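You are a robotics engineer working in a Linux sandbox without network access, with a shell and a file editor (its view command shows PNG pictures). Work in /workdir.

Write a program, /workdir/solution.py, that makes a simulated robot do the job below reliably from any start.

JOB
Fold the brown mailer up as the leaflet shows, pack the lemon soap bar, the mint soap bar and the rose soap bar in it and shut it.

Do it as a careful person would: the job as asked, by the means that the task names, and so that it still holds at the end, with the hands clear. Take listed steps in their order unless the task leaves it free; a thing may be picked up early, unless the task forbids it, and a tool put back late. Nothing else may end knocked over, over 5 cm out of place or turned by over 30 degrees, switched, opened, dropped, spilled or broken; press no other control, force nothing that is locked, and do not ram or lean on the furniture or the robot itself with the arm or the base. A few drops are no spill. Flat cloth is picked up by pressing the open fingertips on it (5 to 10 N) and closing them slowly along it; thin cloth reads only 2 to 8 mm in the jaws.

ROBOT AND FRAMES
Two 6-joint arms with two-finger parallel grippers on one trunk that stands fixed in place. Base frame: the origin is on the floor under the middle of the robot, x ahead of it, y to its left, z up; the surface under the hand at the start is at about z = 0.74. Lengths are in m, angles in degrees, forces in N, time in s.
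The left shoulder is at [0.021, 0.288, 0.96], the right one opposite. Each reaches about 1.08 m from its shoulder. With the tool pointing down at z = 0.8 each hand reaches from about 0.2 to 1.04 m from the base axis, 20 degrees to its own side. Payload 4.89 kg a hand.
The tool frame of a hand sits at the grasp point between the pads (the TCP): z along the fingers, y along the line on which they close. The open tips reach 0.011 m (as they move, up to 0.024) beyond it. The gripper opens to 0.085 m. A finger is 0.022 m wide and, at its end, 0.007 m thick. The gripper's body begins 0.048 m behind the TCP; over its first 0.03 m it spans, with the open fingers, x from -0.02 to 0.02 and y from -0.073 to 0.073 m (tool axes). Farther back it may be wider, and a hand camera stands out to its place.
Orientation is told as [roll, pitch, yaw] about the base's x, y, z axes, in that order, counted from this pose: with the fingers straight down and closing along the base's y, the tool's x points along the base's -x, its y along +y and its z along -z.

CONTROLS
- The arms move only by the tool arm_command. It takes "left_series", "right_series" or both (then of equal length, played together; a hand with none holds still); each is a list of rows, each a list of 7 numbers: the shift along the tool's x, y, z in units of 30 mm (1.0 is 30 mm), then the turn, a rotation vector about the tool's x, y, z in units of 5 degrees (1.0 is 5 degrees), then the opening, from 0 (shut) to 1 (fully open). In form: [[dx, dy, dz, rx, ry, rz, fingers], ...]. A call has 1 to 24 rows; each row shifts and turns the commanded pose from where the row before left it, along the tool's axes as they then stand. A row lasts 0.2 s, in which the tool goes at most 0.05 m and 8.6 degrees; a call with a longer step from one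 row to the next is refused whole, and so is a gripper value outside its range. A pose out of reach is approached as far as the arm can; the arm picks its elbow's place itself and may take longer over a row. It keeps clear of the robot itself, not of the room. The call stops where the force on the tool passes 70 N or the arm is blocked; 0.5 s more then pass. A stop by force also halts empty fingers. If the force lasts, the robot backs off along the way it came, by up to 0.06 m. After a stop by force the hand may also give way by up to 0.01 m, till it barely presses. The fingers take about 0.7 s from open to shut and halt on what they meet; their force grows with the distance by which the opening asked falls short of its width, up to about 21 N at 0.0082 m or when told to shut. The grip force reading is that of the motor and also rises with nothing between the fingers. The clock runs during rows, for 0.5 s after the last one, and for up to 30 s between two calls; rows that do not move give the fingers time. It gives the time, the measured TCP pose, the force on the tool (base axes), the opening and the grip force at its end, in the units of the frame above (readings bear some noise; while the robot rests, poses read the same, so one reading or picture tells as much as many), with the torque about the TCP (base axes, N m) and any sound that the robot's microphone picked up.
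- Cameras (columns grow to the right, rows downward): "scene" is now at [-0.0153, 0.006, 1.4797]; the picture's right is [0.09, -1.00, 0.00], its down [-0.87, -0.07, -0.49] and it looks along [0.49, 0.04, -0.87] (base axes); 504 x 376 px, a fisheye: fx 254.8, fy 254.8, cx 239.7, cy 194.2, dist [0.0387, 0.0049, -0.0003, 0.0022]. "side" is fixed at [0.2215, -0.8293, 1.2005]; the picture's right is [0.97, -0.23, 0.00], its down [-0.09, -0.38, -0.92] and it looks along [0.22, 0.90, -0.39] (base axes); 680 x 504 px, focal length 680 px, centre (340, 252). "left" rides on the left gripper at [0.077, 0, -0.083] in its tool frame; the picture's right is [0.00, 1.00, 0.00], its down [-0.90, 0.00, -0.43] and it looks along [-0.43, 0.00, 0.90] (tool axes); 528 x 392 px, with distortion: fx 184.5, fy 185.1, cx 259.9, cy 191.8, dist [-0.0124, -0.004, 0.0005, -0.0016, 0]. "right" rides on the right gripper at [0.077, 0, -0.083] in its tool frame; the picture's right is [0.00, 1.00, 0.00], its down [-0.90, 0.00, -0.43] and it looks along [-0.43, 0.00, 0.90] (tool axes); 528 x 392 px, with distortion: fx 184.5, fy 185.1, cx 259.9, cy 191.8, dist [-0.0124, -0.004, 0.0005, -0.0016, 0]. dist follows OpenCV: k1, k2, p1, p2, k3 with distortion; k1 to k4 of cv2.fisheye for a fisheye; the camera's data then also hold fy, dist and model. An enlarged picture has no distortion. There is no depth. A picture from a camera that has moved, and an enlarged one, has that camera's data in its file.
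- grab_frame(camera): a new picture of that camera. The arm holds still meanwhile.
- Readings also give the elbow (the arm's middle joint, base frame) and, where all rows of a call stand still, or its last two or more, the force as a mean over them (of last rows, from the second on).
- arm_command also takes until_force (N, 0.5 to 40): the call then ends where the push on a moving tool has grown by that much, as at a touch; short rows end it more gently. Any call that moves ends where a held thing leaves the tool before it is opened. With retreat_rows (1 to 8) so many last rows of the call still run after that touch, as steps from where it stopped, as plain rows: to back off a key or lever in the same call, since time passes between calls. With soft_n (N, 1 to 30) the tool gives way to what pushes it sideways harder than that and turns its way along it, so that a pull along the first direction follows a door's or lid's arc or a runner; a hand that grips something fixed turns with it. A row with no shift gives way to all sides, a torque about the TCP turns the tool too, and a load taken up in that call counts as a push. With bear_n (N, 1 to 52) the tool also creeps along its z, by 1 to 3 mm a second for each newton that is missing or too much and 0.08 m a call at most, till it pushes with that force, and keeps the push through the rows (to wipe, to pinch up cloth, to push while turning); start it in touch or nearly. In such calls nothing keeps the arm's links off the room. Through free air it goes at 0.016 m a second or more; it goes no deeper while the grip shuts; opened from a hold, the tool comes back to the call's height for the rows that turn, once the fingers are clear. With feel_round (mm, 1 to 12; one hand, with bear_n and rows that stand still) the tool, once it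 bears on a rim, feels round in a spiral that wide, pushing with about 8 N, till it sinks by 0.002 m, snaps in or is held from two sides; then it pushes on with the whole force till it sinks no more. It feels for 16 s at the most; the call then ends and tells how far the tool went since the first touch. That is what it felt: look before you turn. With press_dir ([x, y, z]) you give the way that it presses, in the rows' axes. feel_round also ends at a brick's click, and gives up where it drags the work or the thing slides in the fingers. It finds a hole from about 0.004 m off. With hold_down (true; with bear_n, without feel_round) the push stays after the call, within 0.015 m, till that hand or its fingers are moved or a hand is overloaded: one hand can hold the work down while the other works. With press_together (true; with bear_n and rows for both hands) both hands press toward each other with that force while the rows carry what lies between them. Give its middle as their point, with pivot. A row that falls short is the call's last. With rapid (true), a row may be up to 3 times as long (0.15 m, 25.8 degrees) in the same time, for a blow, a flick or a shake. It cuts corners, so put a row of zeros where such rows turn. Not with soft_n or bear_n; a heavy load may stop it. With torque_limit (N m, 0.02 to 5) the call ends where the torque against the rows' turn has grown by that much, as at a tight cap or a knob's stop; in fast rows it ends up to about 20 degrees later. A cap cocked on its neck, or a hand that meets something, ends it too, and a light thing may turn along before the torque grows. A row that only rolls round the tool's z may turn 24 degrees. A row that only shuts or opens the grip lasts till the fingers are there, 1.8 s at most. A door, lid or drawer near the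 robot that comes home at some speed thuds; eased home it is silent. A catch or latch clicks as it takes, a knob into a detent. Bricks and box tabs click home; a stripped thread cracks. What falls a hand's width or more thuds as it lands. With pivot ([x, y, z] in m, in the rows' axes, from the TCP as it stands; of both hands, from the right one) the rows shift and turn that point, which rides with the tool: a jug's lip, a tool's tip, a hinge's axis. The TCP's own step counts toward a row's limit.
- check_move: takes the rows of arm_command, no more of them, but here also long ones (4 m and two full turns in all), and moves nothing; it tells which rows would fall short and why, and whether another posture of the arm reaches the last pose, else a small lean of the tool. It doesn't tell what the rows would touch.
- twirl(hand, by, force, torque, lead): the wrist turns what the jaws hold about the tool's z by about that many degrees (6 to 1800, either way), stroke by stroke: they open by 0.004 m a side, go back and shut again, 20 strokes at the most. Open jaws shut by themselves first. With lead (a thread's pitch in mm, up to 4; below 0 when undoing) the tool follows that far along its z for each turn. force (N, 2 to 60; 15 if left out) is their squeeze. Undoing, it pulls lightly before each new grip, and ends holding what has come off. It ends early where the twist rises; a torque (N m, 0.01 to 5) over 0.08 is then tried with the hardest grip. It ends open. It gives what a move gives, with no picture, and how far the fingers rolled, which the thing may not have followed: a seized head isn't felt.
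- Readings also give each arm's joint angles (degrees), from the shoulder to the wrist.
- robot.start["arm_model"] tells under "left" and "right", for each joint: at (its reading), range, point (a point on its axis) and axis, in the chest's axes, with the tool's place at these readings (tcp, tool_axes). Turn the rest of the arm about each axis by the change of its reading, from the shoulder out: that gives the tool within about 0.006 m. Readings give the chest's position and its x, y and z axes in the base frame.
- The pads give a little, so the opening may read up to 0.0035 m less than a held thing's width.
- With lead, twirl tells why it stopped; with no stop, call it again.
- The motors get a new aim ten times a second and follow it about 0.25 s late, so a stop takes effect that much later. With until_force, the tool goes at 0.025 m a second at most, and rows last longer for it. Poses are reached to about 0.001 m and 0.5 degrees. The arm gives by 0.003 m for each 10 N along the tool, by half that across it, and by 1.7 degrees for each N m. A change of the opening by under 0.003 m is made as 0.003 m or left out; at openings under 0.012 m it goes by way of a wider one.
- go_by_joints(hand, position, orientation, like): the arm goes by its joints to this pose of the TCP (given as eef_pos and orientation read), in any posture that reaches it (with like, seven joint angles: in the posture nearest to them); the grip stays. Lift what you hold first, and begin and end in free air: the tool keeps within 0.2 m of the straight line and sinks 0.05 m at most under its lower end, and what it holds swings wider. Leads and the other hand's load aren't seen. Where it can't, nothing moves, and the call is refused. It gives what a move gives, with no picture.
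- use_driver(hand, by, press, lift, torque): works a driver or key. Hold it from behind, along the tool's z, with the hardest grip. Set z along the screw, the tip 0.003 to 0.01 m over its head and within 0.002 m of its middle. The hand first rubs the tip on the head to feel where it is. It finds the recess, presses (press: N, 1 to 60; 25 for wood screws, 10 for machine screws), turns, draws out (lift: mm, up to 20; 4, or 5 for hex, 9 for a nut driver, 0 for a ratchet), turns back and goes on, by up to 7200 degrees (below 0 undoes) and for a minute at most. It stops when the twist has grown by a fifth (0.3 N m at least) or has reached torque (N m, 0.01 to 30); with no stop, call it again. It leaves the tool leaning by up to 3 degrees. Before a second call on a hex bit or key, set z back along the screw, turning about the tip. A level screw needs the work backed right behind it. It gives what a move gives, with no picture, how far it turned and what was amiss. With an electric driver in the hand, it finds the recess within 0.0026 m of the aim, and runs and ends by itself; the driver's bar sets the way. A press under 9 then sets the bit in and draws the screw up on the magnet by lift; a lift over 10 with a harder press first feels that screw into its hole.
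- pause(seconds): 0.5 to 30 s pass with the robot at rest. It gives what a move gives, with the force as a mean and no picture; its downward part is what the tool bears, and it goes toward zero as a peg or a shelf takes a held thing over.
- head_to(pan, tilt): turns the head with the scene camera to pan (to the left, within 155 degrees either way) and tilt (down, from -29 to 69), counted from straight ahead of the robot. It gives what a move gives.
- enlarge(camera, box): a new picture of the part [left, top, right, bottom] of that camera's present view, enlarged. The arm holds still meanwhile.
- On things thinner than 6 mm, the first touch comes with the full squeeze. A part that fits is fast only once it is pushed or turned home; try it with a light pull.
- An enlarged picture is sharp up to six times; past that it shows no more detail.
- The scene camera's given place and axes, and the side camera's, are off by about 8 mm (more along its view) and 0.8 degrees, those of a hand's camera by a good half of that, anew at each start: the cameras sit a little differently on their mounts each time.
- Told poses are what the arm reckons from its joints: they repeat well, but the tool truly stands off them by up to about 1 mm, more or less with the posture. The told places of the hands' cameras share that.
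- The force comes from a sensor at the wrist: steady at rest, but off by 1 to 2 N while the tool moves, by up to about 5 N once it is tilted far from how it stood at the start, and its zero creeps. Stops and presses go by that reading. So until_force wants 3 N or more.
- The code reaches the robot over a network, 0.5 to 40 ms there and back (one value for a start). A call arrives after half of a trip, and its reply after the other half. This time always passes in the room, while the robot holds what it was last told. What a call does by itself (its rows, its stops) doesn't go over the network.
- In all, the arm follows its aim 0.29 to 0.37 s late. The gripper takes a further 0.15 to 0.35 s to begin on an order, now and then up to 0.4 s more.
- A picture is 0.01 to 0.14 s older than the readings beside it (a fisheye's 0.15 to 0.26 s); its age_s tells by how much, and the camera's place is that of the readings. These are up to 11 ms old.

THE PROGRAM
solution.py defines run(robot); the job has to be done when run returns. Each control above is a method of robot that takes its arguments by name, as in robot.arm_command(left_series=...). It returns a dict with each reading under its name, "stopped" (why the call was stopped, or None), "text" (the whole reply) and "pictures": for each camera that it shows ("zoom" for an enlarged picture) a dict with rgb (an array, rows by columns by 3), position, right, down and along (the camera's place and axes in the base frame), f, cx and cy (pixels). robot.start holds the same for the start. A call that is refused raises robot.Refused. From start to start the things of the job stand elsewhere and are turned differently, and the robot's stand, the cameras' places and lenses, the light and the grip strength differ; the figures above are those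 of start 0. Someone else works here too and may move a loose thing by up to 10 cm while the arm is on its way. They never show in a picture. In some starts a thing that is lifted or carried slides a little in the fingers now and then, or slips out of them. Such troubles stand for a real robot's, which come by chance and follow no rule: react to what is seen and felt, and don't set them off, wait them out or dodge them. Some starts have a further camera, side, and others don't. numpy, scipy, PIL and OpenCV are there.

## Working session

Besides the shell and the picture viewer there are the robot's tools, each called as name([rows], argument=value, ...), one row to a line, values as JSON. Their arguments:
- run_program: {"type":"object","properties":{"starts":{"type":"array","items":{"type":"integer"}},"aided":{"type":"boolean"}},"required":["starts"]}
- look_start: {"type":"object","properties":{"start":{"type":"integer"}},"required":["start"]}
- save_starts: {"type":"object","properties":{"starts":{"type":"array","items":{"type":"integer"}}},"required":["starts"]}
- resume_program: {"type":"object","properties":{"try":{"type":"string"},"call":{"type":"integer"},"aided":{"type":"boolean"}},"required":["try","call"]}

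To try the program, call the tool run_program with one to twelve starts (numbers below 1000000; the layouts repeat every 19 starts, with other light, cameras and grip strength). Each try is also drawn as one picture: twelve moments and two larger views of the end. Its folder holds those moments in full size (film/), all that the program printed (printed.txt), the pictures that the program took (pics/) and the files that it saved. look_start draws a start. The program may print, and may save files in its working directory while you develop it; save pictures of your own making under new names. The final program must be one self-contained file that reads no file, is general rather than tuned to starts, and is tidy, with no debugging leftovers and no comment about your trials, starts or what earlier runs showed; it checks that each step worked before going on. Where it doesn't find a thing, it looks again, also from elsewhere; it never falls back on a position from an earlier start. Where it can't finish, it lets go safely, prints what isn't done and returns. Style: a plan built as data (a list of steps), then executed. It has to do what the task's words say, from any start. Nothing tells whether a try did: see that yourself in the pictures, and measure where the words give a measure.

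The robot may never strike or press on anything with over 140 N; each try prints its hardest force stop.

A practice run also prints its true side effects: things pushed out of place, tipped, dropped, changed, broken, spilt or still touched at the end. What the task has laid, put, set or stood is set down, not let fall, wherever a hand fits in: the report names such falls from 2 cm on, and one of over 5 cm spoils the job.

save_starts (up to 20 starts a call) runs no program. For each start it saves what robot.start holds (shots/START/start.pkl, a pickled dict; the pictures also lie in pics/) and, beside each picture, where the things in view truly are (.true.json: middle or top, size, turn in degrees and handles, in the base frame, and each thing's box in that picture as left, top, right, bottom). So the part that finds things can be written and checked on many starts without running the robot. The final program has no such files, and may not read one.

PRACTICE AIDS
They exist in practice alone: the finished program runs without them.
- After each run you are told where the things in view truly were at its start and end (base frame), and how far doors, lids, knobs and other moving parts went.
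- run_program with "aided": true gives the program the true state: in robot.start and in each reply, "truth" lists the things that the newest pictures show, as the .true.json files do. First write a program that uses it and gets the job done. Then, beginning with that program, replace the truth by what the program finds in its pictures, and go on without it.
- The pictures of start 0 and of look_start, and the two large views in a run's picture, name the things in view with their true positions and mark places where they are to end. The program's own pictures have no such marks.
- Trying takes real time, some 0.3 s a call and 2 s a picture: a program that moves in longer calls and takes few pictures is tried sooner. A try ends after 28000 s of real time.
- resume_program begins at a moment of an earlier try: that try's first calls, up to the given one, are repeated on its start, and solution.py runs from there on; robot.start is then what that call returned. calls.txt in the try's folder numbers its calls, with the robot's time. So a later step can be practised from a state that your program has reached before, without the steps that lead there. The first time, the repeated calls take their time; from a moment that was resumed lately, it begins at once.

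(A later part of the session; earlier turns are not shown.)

```bash
cd /workdir; wc -l src/*; cat dev/build; cat dev/s; ls runs | tail -20
```

```text
   73 src/a_core.py
   94 src/b_model.py
  228 src/c_vision.py
   88 src/d_arms.py
  132 src/e_job.py
   97 src/f_a_survey.py
  136 src/f_t_bars.py
  135 src/f_u_room.py
  218 src/g_fold.py
   55 src/h_pack.py
   87 src/i_shut.py
   69 src/j_plan.py
 1412 total
#!/usr/bin/env python3
"""build [final] [last=N] [resume=runs/x/sNN.pkl] [extra=file.py]"""
import sys, glob, zlib, base64, pickle, subprocess
o = dict((a.split('=', 1) + [''])[:2] for a in sys.argv[1:])
s = ''.join(open(f).read() for f in sorted(glob.glob('/workdir/src/*.py')))
if 'final' not in o:
    r = base64.b64encode(zlib.compress(open(o['resume'], 'rb').read())).decode() if 'resume' in o else ''
    if r: print('resume at call', pickle.load(open(o['resume'], 'rb'))['n'])
    s += open('/workdir/dev/shim.py').read() + 'RESUME = %r\nLAST = %s\n' % (r, o.get('last', None))
    if 'extra' in o: s += open(o['extra']).read()
compile(s, 'solution.py', 'exec'); open('/workdir/solution.py', 'w').write(s)
subprocess.run('python3 -m pyflakes /workdir/solution.py 2>/dev/null | grep -v redefinition', shell=True)
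#!/usr/bin/env python3
"""short report on the last n runs"""
import sys, glob, re
n = int(sys.argv[1]) if len(sys.argv) > 1 else 1
last = sorted({d.split('/')[-1][:3] for d in glob.glob('/workdir/runs/*')})[-n:]
for d in sorted(glob.glob('/workdir/runs/*')):
    if d.split('/')[-1][:3] not in last: continue
    try: L = open(d + '/log.txt').read().split('\n')
    except OSError: print(d, 'no log'); continue
    print('#####', d[9:]); step = ''; worst = [0, 0]; share = 1; fmax = (0, ''); gs = []; clicks = 0
    for i, l in enumerate(L):
        if l.startswith('=='): step = l.split()[1]
        elif l.startswith(('!!', 'ALL', 'END', 'Trace', '  File')) or 'Error' in l: print(step, l[:200])
        elif l.startswith('  next'): print(step, l)
        elif l.startswith('  fit'):
            if step != '0': share = min(share, float(l.split()[3]))
            m = re.search(r'err \[(.*?)\]', l)
            if m and step != '0': e = [float(x) for x in m.group(1).split()]; worst = [max(worst[0], abs(e[0]), abs(e[1])), max(worst[1], abs(e[2]))]
        elif l.startswith('  gauge'): gs.append(re.search(r' (-?\d+)( |$)', l).group(1))
        elif 'heard' in l:
            if 'click' in l: clicks += 1
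            else: print(step, l)
        elif 'MOVED' in l: print(step, l[:200])
        elif l.startswith('   (') and 'left the tool' not in l and 'changed by' not in l and step != '0': print(step, l)
        for m in re.finditer(r'F (\S+)', l):
            f = max(abs(float(x)) for x in m.group(1).split(','))
            if f > fmax[0]: fmax = (f, step)
    print('  worst err', worst, 'share', share, 'fmax', fmax, 'clicks', clicks, 'gauges', ' '.join(gs))
065_start50
065_start52
065_start53
065_start54
065_start55
066_start53
067_start41
067_start53
067_start58
067_start61
067_start64
067_start67
067_start70
067_start75
068_start58
069_start43
069_start53
069_start58
069_start70
070_start58
```

```bash
cd /workdir; cat src/a_core* src/b_model*
```

```text
"""Fold a card mailer from its flat blank, pack three soap bars in it and shut it.

Lengths are in mm, angles in degrees and forces in N. `side` is +1 for the right and -1 for the left.
"""
import re
from collections import namedtuple
from contextlib import suppress
from functools import cached_property, partial

import cv2
import numpy as np
from scipy.spatial.transform import Rotation

HAND = {1: 'right', -1: 'left'}
DOWN = np.diag([-1., 1., -1.])
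ATTEMPTS = 4

Pose = namedtuple('Pose', 'tip R width')


class Trouble(Exception):
    """A step did not go as it should."""


def rot(axes, degrees):
    return Rotation.from_euler(axes, degrees, degrees=True).as_matrix()


def cos_sin(degrees):
    return np.array([np.cos(np.radians(degrees)), np.sin(np.radians(degrees))])


def tip_length(width):
    """How far the fingertips reach beyond the TCP at this opening."""
    return np.sqrt(57.15 ** 2 - (width / 2 - 5.4) ** 2) - 32.9


def tcp_of(pose):
    return pose.tip - pose.R[:, 2] * tip_length(pose.width)


def backed(pose, distance):
    return pose._replace(tip=pose.tip - distance * pose.R[:, 2])


def at_height(pose, z):
    return pose._replace(tip=np.append(pose.tip[:2], z))


class Frame:
    """Axes on the bench. For the mailer: u to its right, v toward its lid, w up."""

    def __init__(self, x, y, z, yaw):
        self.origin = np.array([x, y, z], float)
        self.yaw = yaw
        self.R = rot('z', yaw)

    def point(self, u, v, w=0.):
        return self.origin + self.R @ np.array([u, v, w], float)

    def local(self, point):
        return (np.asarray(point) - self.origin) @ self.R

    def pose(self, u, v, w, width=0., spin=0., lean_u=0., lean_v=0., side=1):
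        """The pose for a key: fingertips at (u, v, w), closing along u at spin 0, wrist leaning toward +u and +v.

        Keys are written for the right hand; side -1 mirrors them.
        """
        R = self.R @ rot('y', side * lean_u) @ rot('x', -lean_v) @ rot('z', 90 + side * spin) @ DOWN
        return Pose(self.point(side * u, v, w), R, width)

    def path(self, keys, side=1):
        return [self.pose(*key, side=side) for key in keys]


# ---------------------------------------------------------------- the mailer's shape

CARD = 2.7
FRONT, BACK, LID, FLAP = 'front wall', 'back wall', 'lid', 'tuck flap'

Panel = namedtuple('Panel', 'parent hinge away outline')


def part(side, name):
    return f'{HAND[side]} {name}'


def mirrored(half):
    return half + [(-u, v) for u, v in reversed(half)]


def blank_panels():
    """The panels of the flat blank, parents first. `away` points from the hinge into the panel."""
    panels = {
        'base': Panel(None, (0, 0), (0, 1), mirrored([(93, -51.7), (93, 51.7)])),
        FRONT: Panel('base', (0, -51.7), (0, -1), mirrored([(91.5, -51.7), (91.5, -114.8)])),
        BACK: Panel('base', (0, 51.7), (0, 1), mirrored([(91.5, 51.7), (91.5, 114.5)])),
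        LID: Panel(BACK, (0, 114.5), (0, 1), mirrored([(83.5, 114.5), (83.5, 214.2)])),
        FLAP: Panel(LID, (0, 214.2), (0, 1), mirrored([(78.5, 214.2), (78.5, 253), (71.5, 266.5), (59, 272.5)])),
    }
    ear = [(90, 55), (138.7, 55), (138.7, 97), (112.5, 112), (90, 112.5)]
    wing = [(82.3, 116.1), (92.7, 118.5), (108.7, 127.3), (124.7, 142.6), (137.1, 160.5), (137.1, 189.3), (82.3, 209.5)]
    for side in HAND:
        for name, parent, outline in (
                ('front ear', FRONT, [(u, -v) for u, v in ear]),
                ('back ear', BACK, ear),
                ('lid wing', LID, wing),
                ('outer wall', 'base', [(93, -53.5), (156.3, -53.5), (156.3, 53.5), (93, 53.5)]),
                ('wall top', part(side, 'outer wall'), [(156.3, -50), (163.1, -50), (163.1, 50), (156.3, 50)]),
                ('inner wall', part(side, 'wall top'), [(163.1, -49), (225.6, -46.5), (225.6, 46.5), (163.1, 49)])):
            outline = [(side * u, v) for u, v in outline]
            panels[part(side, name)] = Panel(parent, (outline[0][0], 0), (side, 0), outline)
    return panels


def rim_samples(outline, spacing=5.):
    """Points along an outline at mid-thickness, and the outline's direction at each."""
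    corners = np.c_[outline, np.full(len(outline), CARD / 2)]
    points, directions = [], []
    for a, b in zip(corners, np.roll(corners, -1, axis=0)):
        length = np.linalg.norm(b - a)
        count = max(1, round(length / spacing))
        points += [a + (b - a) * (i + .5) / count for i in range(count)]
        directions += [(b - a) / length] * count
    return corners, np.array(points), np.array(directions)


PANELS = blank_panels()
RIMS = {name: rim_samples(panel.outline) for name, panel in PANELS.items()}


class Mailer:
    """The mailer at one place with its creases at given angles (degrees; 0 is flat)."""

    def __init__(self, frame, angles=()):
        self.frame = frame
        self.angles = {**dict.fromkeys(PANELS, 0.), **dict(angles)}

    def folded(self, angles):
        return Mailer(self.frame, {**self.angles, **angles})

    def moved(self, frame):
        return Mailer(frame, self.angles)

    @cached_property
    def placings(self):
        placings = {None: (self.frame.R, self.frame.origin)}
        for name, panel in PANELS.items():
            R, shift = placings[panel.parent]
            hinge = np.array([*panel.hinge, CARD / 2])
            bend = cv2.Rodrigues(np.radians(self.angles[name]) * np.array([panel.away[1], -panel.away[0], 0.]))[0]
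            placings[name] = R @ bend, shift + R @ (hinge - bend @ hinge)
        del placings[None]
        return placings

    @cached_property
    def slabs(self):
        """For each panel, the corners of both its faces."""
        return [np.vstack([RIMS[name][0] @ R.T + shift + R[:, 2] * face for face in (-CARD / 2, CARD / 2)])
                for name, (R, shift) in self.placings.items()]

    @cached_property
    def rim(self):
        """Points on all panels' edges, the edge's direction there and the panel's normal."""
        rows = [(RIMS[name][1] @ R.T + shift, RIMS[name][2] @ R.T, np.tile(R[:, 2], (len(RIMS[name][1]), 1)))
                for name, (R, shift) in self.placings.items()]
        return [np.vstack(column) for column in zip(*rows)]
```

```bash
cd /workdir; cat src/c_vision*
```

```text
# ---------------------------------------------------------------- pictures

BAR_WIDTH, BAR_LENGTH, BAR_HEIGHT = 42., 68., 17.
CARD_COLOUR = np.array([.72, .57, .40])
# A sleeve's colour is told by the lesser of two mixes of red, green and blue.
BAR_HUES = {'lemon': ((-1, 2, -1), (1, 0, -1)), 'mint': ((-1, 1, 0), (0, 1.5, -1.5)), 'rose': ((1, -1, 0), (.5, -2, 1.5))}
BAR_SEEN = .07
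MOUNT_SPREAD = {'scene': (8, 8, 10, .8, .8, .8), 'left': (4, 4, 5, .5, .5, .5), 'right': (4, 4, 5, .5, .5, .5)}


def unit(vectors):
    return vectors / (np.linalg.norm(vectors, axis=-1, keepdims=True) + 1e-6)


def pick(image, pixels):
    pixels = pixels.astype(np.float32)
    return cv2.remap(image, pixels[..., 0], pixels[..., 1], cv2.INTER_LINEAR)


def silhouette(shape, slabs):
    mask = np.zeros(shape, np.uint8)
    for corners in slabs:
        cv2.fillConvexPoly(mask, cv2.convexHull(np.int32(np.clip(corners, -4000, 4000) * 8)), 1, shift=3)
    return mask


class Camera:
    """What is learnt about a camera: how it truly sits on its mount and how it shows card and bench."""

    def __init__(self, name):
        self.name = name
        self.error = np.zeros(6)
        self.card = self.bench = None


class Picture:
    def __init__(self, camera, data):
        self.camera, self.data = camera, data
        self.rgb = np.asarray(data['rgb'], np.float32)
        self.shape = self.rgb.shape[:2]
        self.axes = np.array([data['right'], data['down'], data['along']], float)
        self.position = np.array(data['position'], float) * 1000

    def eye(self):
        return self.position + self.camera.error[:3] @ self.axes

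    def project(self, points):
        tilt = cv2.Rodrigues(np.radians(self.camera.error[3:]))[0]
        x, y, depth = np.moveaxis((points - self.eye()) @ self.axes.T @ tilt, -1, 0)
        x, y = x / np.maximum(depth, 1), y / np.maximum(depth, 1)
        r, k = np.hypot(x, y) + 1e-9, self.data.get('dist')
        if self.data.get('model') == 'fisheye':
            angle = np.arctan(r)
            x, y = np.array([x, y]) * angle * np.polyval([*k[::-1], 1], angle ** 2) / r
        elif k is not None:
            r2 = np.minimum(r, 2.2) ** 2
            scale = np.polyval([k[4], k[1], k[0], 1], r2) + 2 * np.clip(k[2] * y + k[3] * x, -.01, .01)
            x, y = x * scale + k[3] * r2, y * scale + k[2] * r2
        f = self.data['f']
        return np.stack([f * x + self.data['cx'], self.data.get('fy', f) * y + self.data['cy']], -1)

    def mask(self, mailer):
        return silhouette(self.shape, [self.project(slab) for slab in mailer.slabs])

    def learn_colours(self, mailer):
        mask, colours = self.mask(mailer), unit(self.rgb)
        lit = self.rgb.mean(2) > .5 * np.median(self.rgb[mask > 0])
        around = cv2.dilate(mask, np.ones((41, 41))) > cv2.dilate(mask, np.ones((15, 15)))
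        self.camera.card = unit(np.median(colours[lit & (mask > 0)], axis=0))
        self.camera.bench = unit(np.median(colours[lit & around], axis=0))

    @cached_property
    def classes(self):
        """Masks of the pixels that have the card's colour and the bench's, whatever their shade."""
        smooth = cv2.GaussianBlur(self.rgb, (0, 0), 1)
        toward_card = self.camera.card - self.camera.bench
        colours = (unit(smooth) - self.camera.bench) / np.linalg.norm(toward_card)
        along = colours @ unit(toward_card)
        across = np.linalg.norm(colours - along[..., None] * unit(toward_card), axis=2)
        lit = smooth.mean(2) > .25 * np.median(smooth)
        return np.float32(lit & (along > .6) & (across < .45 * along)), np.float32(lit & (np.hypot(along, across) < .45))

    def support(self, mailer):
        """How much more card than bench there is within the mailer's silhouette, in pixels."""
        card, bench = self.classes
        return float(((card - bench) * self.mask(mailer)).sum())

    def edges(self, mailer, reach):
        """Look across the model's silhouette, `reach` pixels either way, for steps from card to bench."""
        points, directions, normals = mailer.rim
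        pixels = self.project(points)
        outward = unit(self.project(points + directions) - pixels) @ np.array([[0., 1], [-1, 0]])
        index, outward = np.tile(np.arange(len(points)), 2), np.vstack([outward, -outward])
        face = np.sign(((self.project(points + normals) - pixels)[index] * outward).sum(1)) * CARD / 2
        pixels = self.project(points[index] + normals[index] * face[:, None])
        across = lambda offsets: pixels[:, None] + outward[:, None] * np.array(offsets)[:, None]
        clear = pick(np.float32(1 - self.mask(mailer)), across([2, 4, 7])).min(1) > .5
        index, outward, face, pixels = index[clear], outward[clear], face[clear], pixels[clear]
        if not len(index):
            return Edges(index, face, outward, pixels, 0)

        offsets = np.arange(-reach - 8, reach + 9)
        line = across(offsets)
        card, bench = (pick(image, line) for image in self.classes)
        not_card = self.camera.bench - self.camera.card * (self.camera.bench @ self.camera.card)
        level = pick(self.rgb, line) @ not_card
        mean = lambda rows, first, last: np.mean([np.roll(rows, -k, axis=1) for k in range(first, last + 1)], axis=0)
        inner, outer = mean(level, -5, -3), mean(level, 3, 4)
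        likely = mean(card, -8, -4) * mean(bench, 3, 6)
        rise = (mean(level, 1, 1) - mean(level, -1, -1)) * (likely > .4) * (abs(offsets) <= reach)
        best = np.argmax(rise * np.exp(-(offsets / (1.5 * reach)) ** 2), axis=1)
        at = np.arange(len(best)), best
        shift = offsets[best] + 2.5 - 5 * (mean(level, -2, 2) - inner)[at] / np.maximum(outer - inner, 1e-6)[at]
        found = (rise[at] > .15 * outer[at]) & (rise[at] > 0) & (abs(shift - offsets[best]) < 2)
        seen = (pick(self.classes[1], across([4, 7])).min(1) > .5) | (pick(self.classes[0], across([4, 7])).min(1) > .5)
        return Edges(index[found], face[found], outward[found], (pixels + outward * shift[:, None])[found], (seen | found).sum())

    def misses(self, mailer, edges):
        """How far the model's silhouette lies from the edges found, in pixels."""
        points, _, normals = mailer.rim
        pixels = self.project(points[edges.index] + normals[edges.index] * edges.face[:, None])
        return ((pixels - edges.pixels) * edges.outward).sum(1)

    def top_view(self, centre, half, cell):
        """The picture laid on the level plane through `centre`; rows run along x, columns along y."""
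        steps = np.arange(-half, half + cell / 2, cell)
        grid = np.stack([*np.meshgrid(steps, steps, indexing='ij'), np.zeros((len(steps),) * 2)], -1) + centre
        return pick(self.rgb, self.project(grid)), grid


Edges = namedtuple('Edges', 'index face outward pixels in_view')


def fit(pictures, mailer, loose=(), cameras=(), reaches=(24, 16, 10, 6, 4, 4)):
    """Fit the mailer's place, its `loose` creases and the mounts of `cameras` to the pictures.

    Returns the mailer and the share of its outline in view that the pictures bear out.
    """
    first = np.concatenate([[*mailer.frame.origin[:2], mailer.frame.yaw], [mailer.angles[name] for name in loose],
                            *[np.zeros(6) for _ in cameras]])
    spread = np.concatenate([[50, 50, 20], [8] * len(loose), *[MOUNT_SPREAD[camera.name] for camera in cameras]])

    def model(values):
        for camera, error in zip(cameras, values[3 + len(loose):].reshape(-1, 6)):
            camera.error = error
        return Mailer(Frame(*values[:2], mailer.frame.origin[2], values[2]), {**mailer.angles, **dict(zip(loose, values[3:]))})

    def misses(values):
        guess = model(values)
        return np.concatenate([picture.misses(guess, found) for picture, found in zip(pictures, edges)])

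    values = first.copy()
    for reach in reaches:
        edges = [picture.edges(model(values), reach) for picture in pictures]
        miss = misses(values)
        slopes = np.array([misses(values + .01 * row) - miss for row in np.eye(len(values))]).T / .01
        step = np.zeros(len(values))
        for scale in (reach, reach / 2, reach / 4, reach / 6):
            weights = slopes.T / (1 + ((miss + slopes @ step) / scale) ** 2) ** 2
            step = np.linalg.solve(weights @ slopes + np.diag(1. / spread ** 2), (first - values) / spread ** 2 - weights @ miss)
        values = values + step
    return model(values), (abs(misses(values)) < 2).sum() / max(60, sum(found.in_view for found in edges))


def gauge(pictures, mailer, name):
    """How far one crease is seen to be bent, up to the angle that it is believed to have, which wins a tie."""
    believed = mailer.angles[name]
    angles = np.arange(believed, -6, -6)
    support = np.array([sum(picture.support(mailer.folded({name: angle})) for picture in pictures) for angle in angles])
    return angles[np.argmax(support - 2 * abs(angles - believed))]


def best_match(image, grid, templates, method):
    """Slide each of {yaw: template} over a top view; returns the best score and the frame that has it."""
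    results = []
    for yaw, template in templates.items():
        _, score, _, (column, row) = cv2.minMaxLoc(cv2.matchTemplate(np.float32(image), np.float32(template), method))
        results.append((score, yaw, row + len(template) // 2, column + len(template) // 2))
    score, yaw, row, column = max(results)
    return score, Frame(*grid[row, column], yaw)


def search_mailer(picture, mailer, distance, turn, cell=4.):
    """Roughly find the mailer's brown silhouette within a distance and a turn of where it is believed to be."""
    origin, eye, size = mailer.frame.origin, picture.eye(), 80
    view, grid = picture.top_view(origin, distance + size * cell, cell)
    brown = np.clip(12 * (view[..., 0] - view[..., 1]) / (view[..., 0] + view[..., 1] + 10), -1, 1)
    templates = {}
    for yaw in mailer.frame.yaw + np.arange(-turn, turn + 1, 3.):
        slabs = mailer.moved(Frame(*origin, yaw)).slabs
        shadows = [eye + (slab - eye) * (origin[2] - eye[2]) / (slab[:, 2:] - eye[2]) for slab in slabs]
        inside = silhouette((2 * size + 1,) * 2, [(shadow - origin)[:, 1::-1] / cell + size for shadow in shadows])
        band = cv2.dilate(inside, np.ones((13, 13))) - inside
        templates[yaw] = (inside / inside.sum() - band / band.sum()) / 2
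    score, frame = best_match(brown, grid, templates, cv2.TM_CCORR)
    return mailer.moved(frame) if score > .35 else None


def search_bar(picture, name, centre, distance, cell):
    """Find the top of a soap bar: two coloured bands with a white label between them and pale ends beyond.

    Returns how clearly the bands stand out, and a frame whose u runs across the bar.
    """
    size = round(42 / cell)
    view, grid = picture.top_view(centre, distance + size * cell, cell)
    view = view * CARD_COLOUR / picture.camera.card
    hue = np.float32(np.clip((view @ np.transpose(BAR_HUES[name])).min(2) / (view.mean(2) + 10), 0, .6))
    steps = (np.arange(6 * size + 3) - 3 * size - 1) * cell / 3
    x, y = np.meshgrid(steps, steps, indexing='ij')

    def mean_over(patch):
        patch = cv2.resize(np.float32(patch), (2 * size + 1,) * 2, interpolation=cv2.INTER_AREA)
        return cv2.matchTemplate(hue, patch / patch.sum(), cv2.TM_CCORR)

    results = []
    for yaw in np.arange(-180, 0, 3.):
        c, s = cos_sin(yaw)
        u, v = c * x + s * y, c * y - s * x
        sleeve, label = (abs(u) < 21) & (abs(v) < 21), (abs(u) < 18) & (abs(v) < 13)
        bands = np.min([mean_over(sleeve & (v * end > 13) & (u * side > 0)) for side in HAND for end in HAND], axis=0)
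        contrast = bands - np.maximum(mean_over(label), mean_over((abs(u) < 18) & (abs(abs(v) - 28) < 5)))
        likeness = mean_over(sleeve & ~label) - mean_over(label | ~sleeve & (abs(u) < 27) & (abs(v) < 28))
        _, best, _, (column, row) = cv2.minMaxLoc(likeness + 5 * np.minimum(contrast, 1.3 * BAR_SEEN))
        results.append((best, contrast[row, column], yaw, row + size, column + size))
    _, contrast, yaw, row, column = max(results)
    return contrast, Frame(*grid[row, column], yaw)
```

```bash
cd /workdir; cat src/d_arms* src/e_job*
```

```text
# ---------------------------------------------------------------- the arms

MAX_ROWS = 24


def between(a, b, count):
    """Poses at equal steps from a (left out) to b."""
    turn = Rotation.from_matrix(a.R.T @ b.R).as_rotvec()
    return [Pose(a.tip + (b.tip - a.tip) * t, a.R @ Rotation.from_rotvec(turn * t).as_matrix(), a.width + (b.width - a.width) * t)
            for t in np.arange(1, count + 1) / count]


def turn_between(a, b):
    return np.degrees(Rotation.from_matrix(a.R.T @ b.R).magnitude())


def track_along(start, way, step):
    """One pose for each row of a move along a way, at most `step` apart."""
    track = []
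    for a, b in zip([start] + way, way):
        rows = max(np.linalg.norm(b.tip - a.tip) / step, turn_between(a, b) / min(8, 3 + step / 4), abs(b.width - a.width) / 22, 1)
        track += between(a, b, int(np.ceil(rows - 1e-6)))
    return track


class Arms:
    def __init__(self, robot):
        self.robot, self.reply = robot, robot.start
        self.aim = {side: self.measured(side) for side in HAND}
        self.clicks = 0

    def measured(self, side):
        R = rot('xyz', self.reply[HAND[side] + '_orientation']) @ DOWN
        width = float(np.clip(self.reply[HAND[side] + '_grip_width'] * 1000, 0, 85))
        return Pose(np.array(self.reply[HAND[side] + '_eef_pos']) * 1000 + R[:, 2] * tip_length(width), R, width)

    def force(self, side):
        return np.array(self.reply[HAND[side] + '_force'])

    def wait(self, seconds):
        self.reply = self.robot.pause(seconds=seconds)

    def play(self, tracks, guard):
        """Send one call's rows. The fingers get their orders a row early, as they start later than the arm."""
        arguments, aim = {'until_force': guard} if guard else {}, dict(self.aim)
        for side, track in tracks.items():
            rows = arguments[HAND[side] + '_series'] = []
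            for pose, following in zip(track[:MAX_ROWS], track[1:] + track[-1:]):
                shift = aim[side].R.T @ (tcp_of(pose) - tcp_of(aim[side])) / 30
                turn = Rotation.from_matrix(aim[side].R.T @ pose.R).as_rotvec(degrees=True) / 5
                rows.append([*map(float, shift), *map(float, turn), float(np.clip(following.width / 85, 0, 1))])
                aim[side] = pose
        self.reply, self.aim = self.robot.arm_command(**arguments), aim
        self.clicks += bool(re.search(r'heard:.*click', self.reply['text']))

    def move(self, ways, step=36., guard=None, carrying=False):
        """Move the hands along {side: poses}. With a guard (N) a touch ends the move; returns whether one did."""
        tracks = {side: track_along(self.aim[side], way, step) for side, way in ways.items()}
        for _ in range(40):
            length = max(map(len, tracks.values()))
            tracks = {side: track + track[-1:] * (length - len(track)) for side, track in tracks.items()}
            self.play(tracks, guard)
            stopped = self.reply['stopped']
            if stopped:
                wanted, self.aim = self.aim, {side: self.measured(side) for side in HAND}
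                if 'left the tool' not in stopped and guard:
                    # A stop also takes the push off a hand that holds the card down.
                    for side in HAND.keys() - ways.keys():
                        if np.linalg.norm(wanted[side].tip - self.aim[side].tip) > 3:
                            self.move({side: [wanted[side]]}, step=4)
                    return True
                if 'left the tool' not in stopped or carrying:
                    raise Trouble(stopped.split(';')[0])
                # Card that slides out from between the fingers stops a call too; go on from there.
                row = re.search(r'row (\d+)', stopped)
                done = min(int(row.group(1)) if row else MAX_ROWS, length) - 1
                tracks = {side: track_along(self.aim[side], tracks[side][done:] if side in tracks else [wanted[side]], step)
                          for side in HAND}
            elif 'out of reach' in self.reply['text']:
                self.aim.update({side: self.measured(side) for side in tracks})
                raise Trouble('a pose is out of reach')
            elif length <= MAX_ROWS:
                return False
            else:
                tracks = {side: track[MAX_ROWS:] for side, track in tracks.items()}
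        raise Trouble('the hands keep being stopped')


# ---------------------------------------------------------------- what the robot knows, and how it looks and holds

PARKED = {side: Pose(np.array([420., -320 * side, 950]), DOWN, 0.) for side in HAND}
WELL_SEEN = .5

# How a hand holds the card down: the keys that lead there, the key where it touches, how much deeper it aims
# and how far along v, to brace the card against the other hand's push.
Hold = namedtuple('Hold', 'approach spot depth brace', defaults=(0,))


def raised(key, height):
    return (*key[:2], key[2] + height, *key[3:])


class Job:
    def __init__(self, robot):
        self.robot, self.arms = robot, Arms(robot)
        self.cameras = {name: Camera(name) for name in MOUNT_SPREAD}
        self.wide = self.mailer = self.clutter = None
        self.bars = {}

    @property
    def frame(self):
        return self.mailer.frame

    def go(self, side, keys, **options):
        return self.arms.move({side: self.frame.path(keys, side)}, **options)

    def force(self, side):
        """The force on a hand in the mailer's axes."""
        return self.arms.force(side) @ self.frame.R

    def nearer_hand(self, v):
        """The side whose arm is nearer to a point on the mailer's middle line."""
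        return 1 if self.frame.point(0, v)[1] < 0 else -1

    def park(self):
        self.arms.move({side: [pose] for side, pose in PARKED.items()})

    def grab(self, name):
        self.arms.wait(.5)
        return Picture(self.cameras[name], self.robot.grab_frame(camera=name)['pictures'][name])

    def zoom(self, centre, radius):
        """An enlarged scene picture of what lies within a radius of a point."""
        pixel, (rows, columns) = self.wide.project(centre), self.wide.shape
        half = radius * self.wide.data['f'] / np.linalg.norm(centre - self.wide.position)
        left, top = np.clip(pixel - half, 0, [columns - 2 * half, rows - 2 * half])
        box = [int(left), int(top), int(left + 2 * half), int(top + 2 * half)]
        return Picture(self.cameras['scene'], self.robot.enlarge(camera='scene', box=box)['pictures']['zoom'])

    def view_from(self, side, key):
        """A picture from a hand, which goes there from its parking place and back."""
        self.go(side, [key])
        picture = self.grab(HAND[side])
        self.arms.move({side: [PARKED[side]]})
        return picture

    def locate(self, expected):
        """Fit the mailer in the expected shape to a new scene picture, searching for it if it is not where it was."""
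        boxed = all(expected.angles[part(side, 'outer wall')] > 80 for side in HAND)
        loose = [name for name, slab in zip(PANELS, expected.slabs) if slab[:, 2].max() > self.frame.origin[2] + 70]
        for turn in (20, 60, 180):
            picture = self.zoom(expected.frame.point(0, 50, 20), 170 if boxed else 260)
            fitted, share = fit([picture], expected, loose)
            if share > WELL_SEEN:
                self.mailer = self.mailer.moved(fitted.frame)
                return picture, fitted
            expected = search_mailer(self.grab('scene'), expected, 160, turn) or expected
        raise Trouble('the mailer is not seen in the shape that it should have')

    def look(self):
        """Bring the mailer's place up to date; returns how far its corners have moved."""
        before = self.frame
        self.locate(self.mailer)
        return max(np.linalg.norm(self.frame.point(u, 0) - before.point(u, 0)) for u in (-90, 90))

    def confirm(self, creases, views=()):
        """Check in pictures that creases now rest at {name: angle}; the first one is the step's aim."""
        picture, fitted = self.locate(self.mailer.folded(creases))
        pictures = [picture] + [self.view_from(*view) for view in views]
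        name = next(iter(creases))
        angle = gauge(pictures, fitted.folded({name: creases[name]}), name)
        if abs(angle - creases[name]) > 20:
            self.mailer = self.mailer.folded({name: angle})
            raise Trouble(f'the {name} stands at {angle:.0f} degrees instead of {creases[name]}')
        self.mailer = self.mailer.folded(creases)

    def hold(self, side, hold, look=True):
        """Press the card down with one hand, and make sure that it is where it was seen."""
        self.go(side, hold.approach)
        if self.go(side, [raised(hold.spot, 9)], guard=7):
            raise Trouble('something is in the way of the holding hand')
        u, v, w, *rest = hold.spot
        self.go(side, [raised(hold.spot, height) for height in (6, 3, 0, -3)] + [(u, v + hold.brace, w - hold.depth, *rest)])
        if self.force(side)[2] < 9:
            raise Trouble('the holding hand finds nothing to press on')
        if look and self.look() > 6:
            raise Trouble('the mailer has moved')

    def release(self, side, hold):
        self.go(side, [raised(hold.spot, 6)] + hold.approach[::-1])

    def feel_level(self, side, key):
        """Touch the flat card at a key; returns how much higher than believed this hand finds it there."""
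        self.go(side, [raised(key, 30), raised(key, 7)])
        touched = self.go(side, [raised(key, -6)], step=2, guard=4)
        level = self.frame.local(self.arms.measured(side).tip)[2] - key[2]
        if not touched or abs(level) > 4:
            raise Trouble('the flat card is not felt where it should be')
        self.go(side, [raised(key, 12)])
        return level

    def withdraw(self):
        """Let go, and take both hands out of wherever they are to their parking places."""
        bench = self.frame.origin[2]
        for side in HAND:
            if self.arms.reply[HAND[side] + '_grasp_force'] > 8 and self.arms.measured(side).width > BAR_WIDTH - 4:
                self.arms.move({side: [at_height(self.arms.aim[side], bench + 8)]}, step=3, guard=5)
            pose = self.arms.measured(side)
            u, v, w = self.frame.local(pose.tip)
            if w > 240:
                continue
            pose = pose._replace(width=min(pose.width + 20, 85) if pose.width > 1.5 else 0)
            beside = 100 < abs(u) < 160 and abs(v) < 110 and w < 170
            clear = pose._replace(tip=self.frame.point(190 * np.sign(u), v, w + 20)) if beside else backed(pose, 70)
            for way in ([pose] * 4 + [backed(pose, 12), clear], [at_height(clear, bench + 260)]):
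                with suppress(Trouble):
                    self.arms.move({side: way}, step=12)
        self.park()
```

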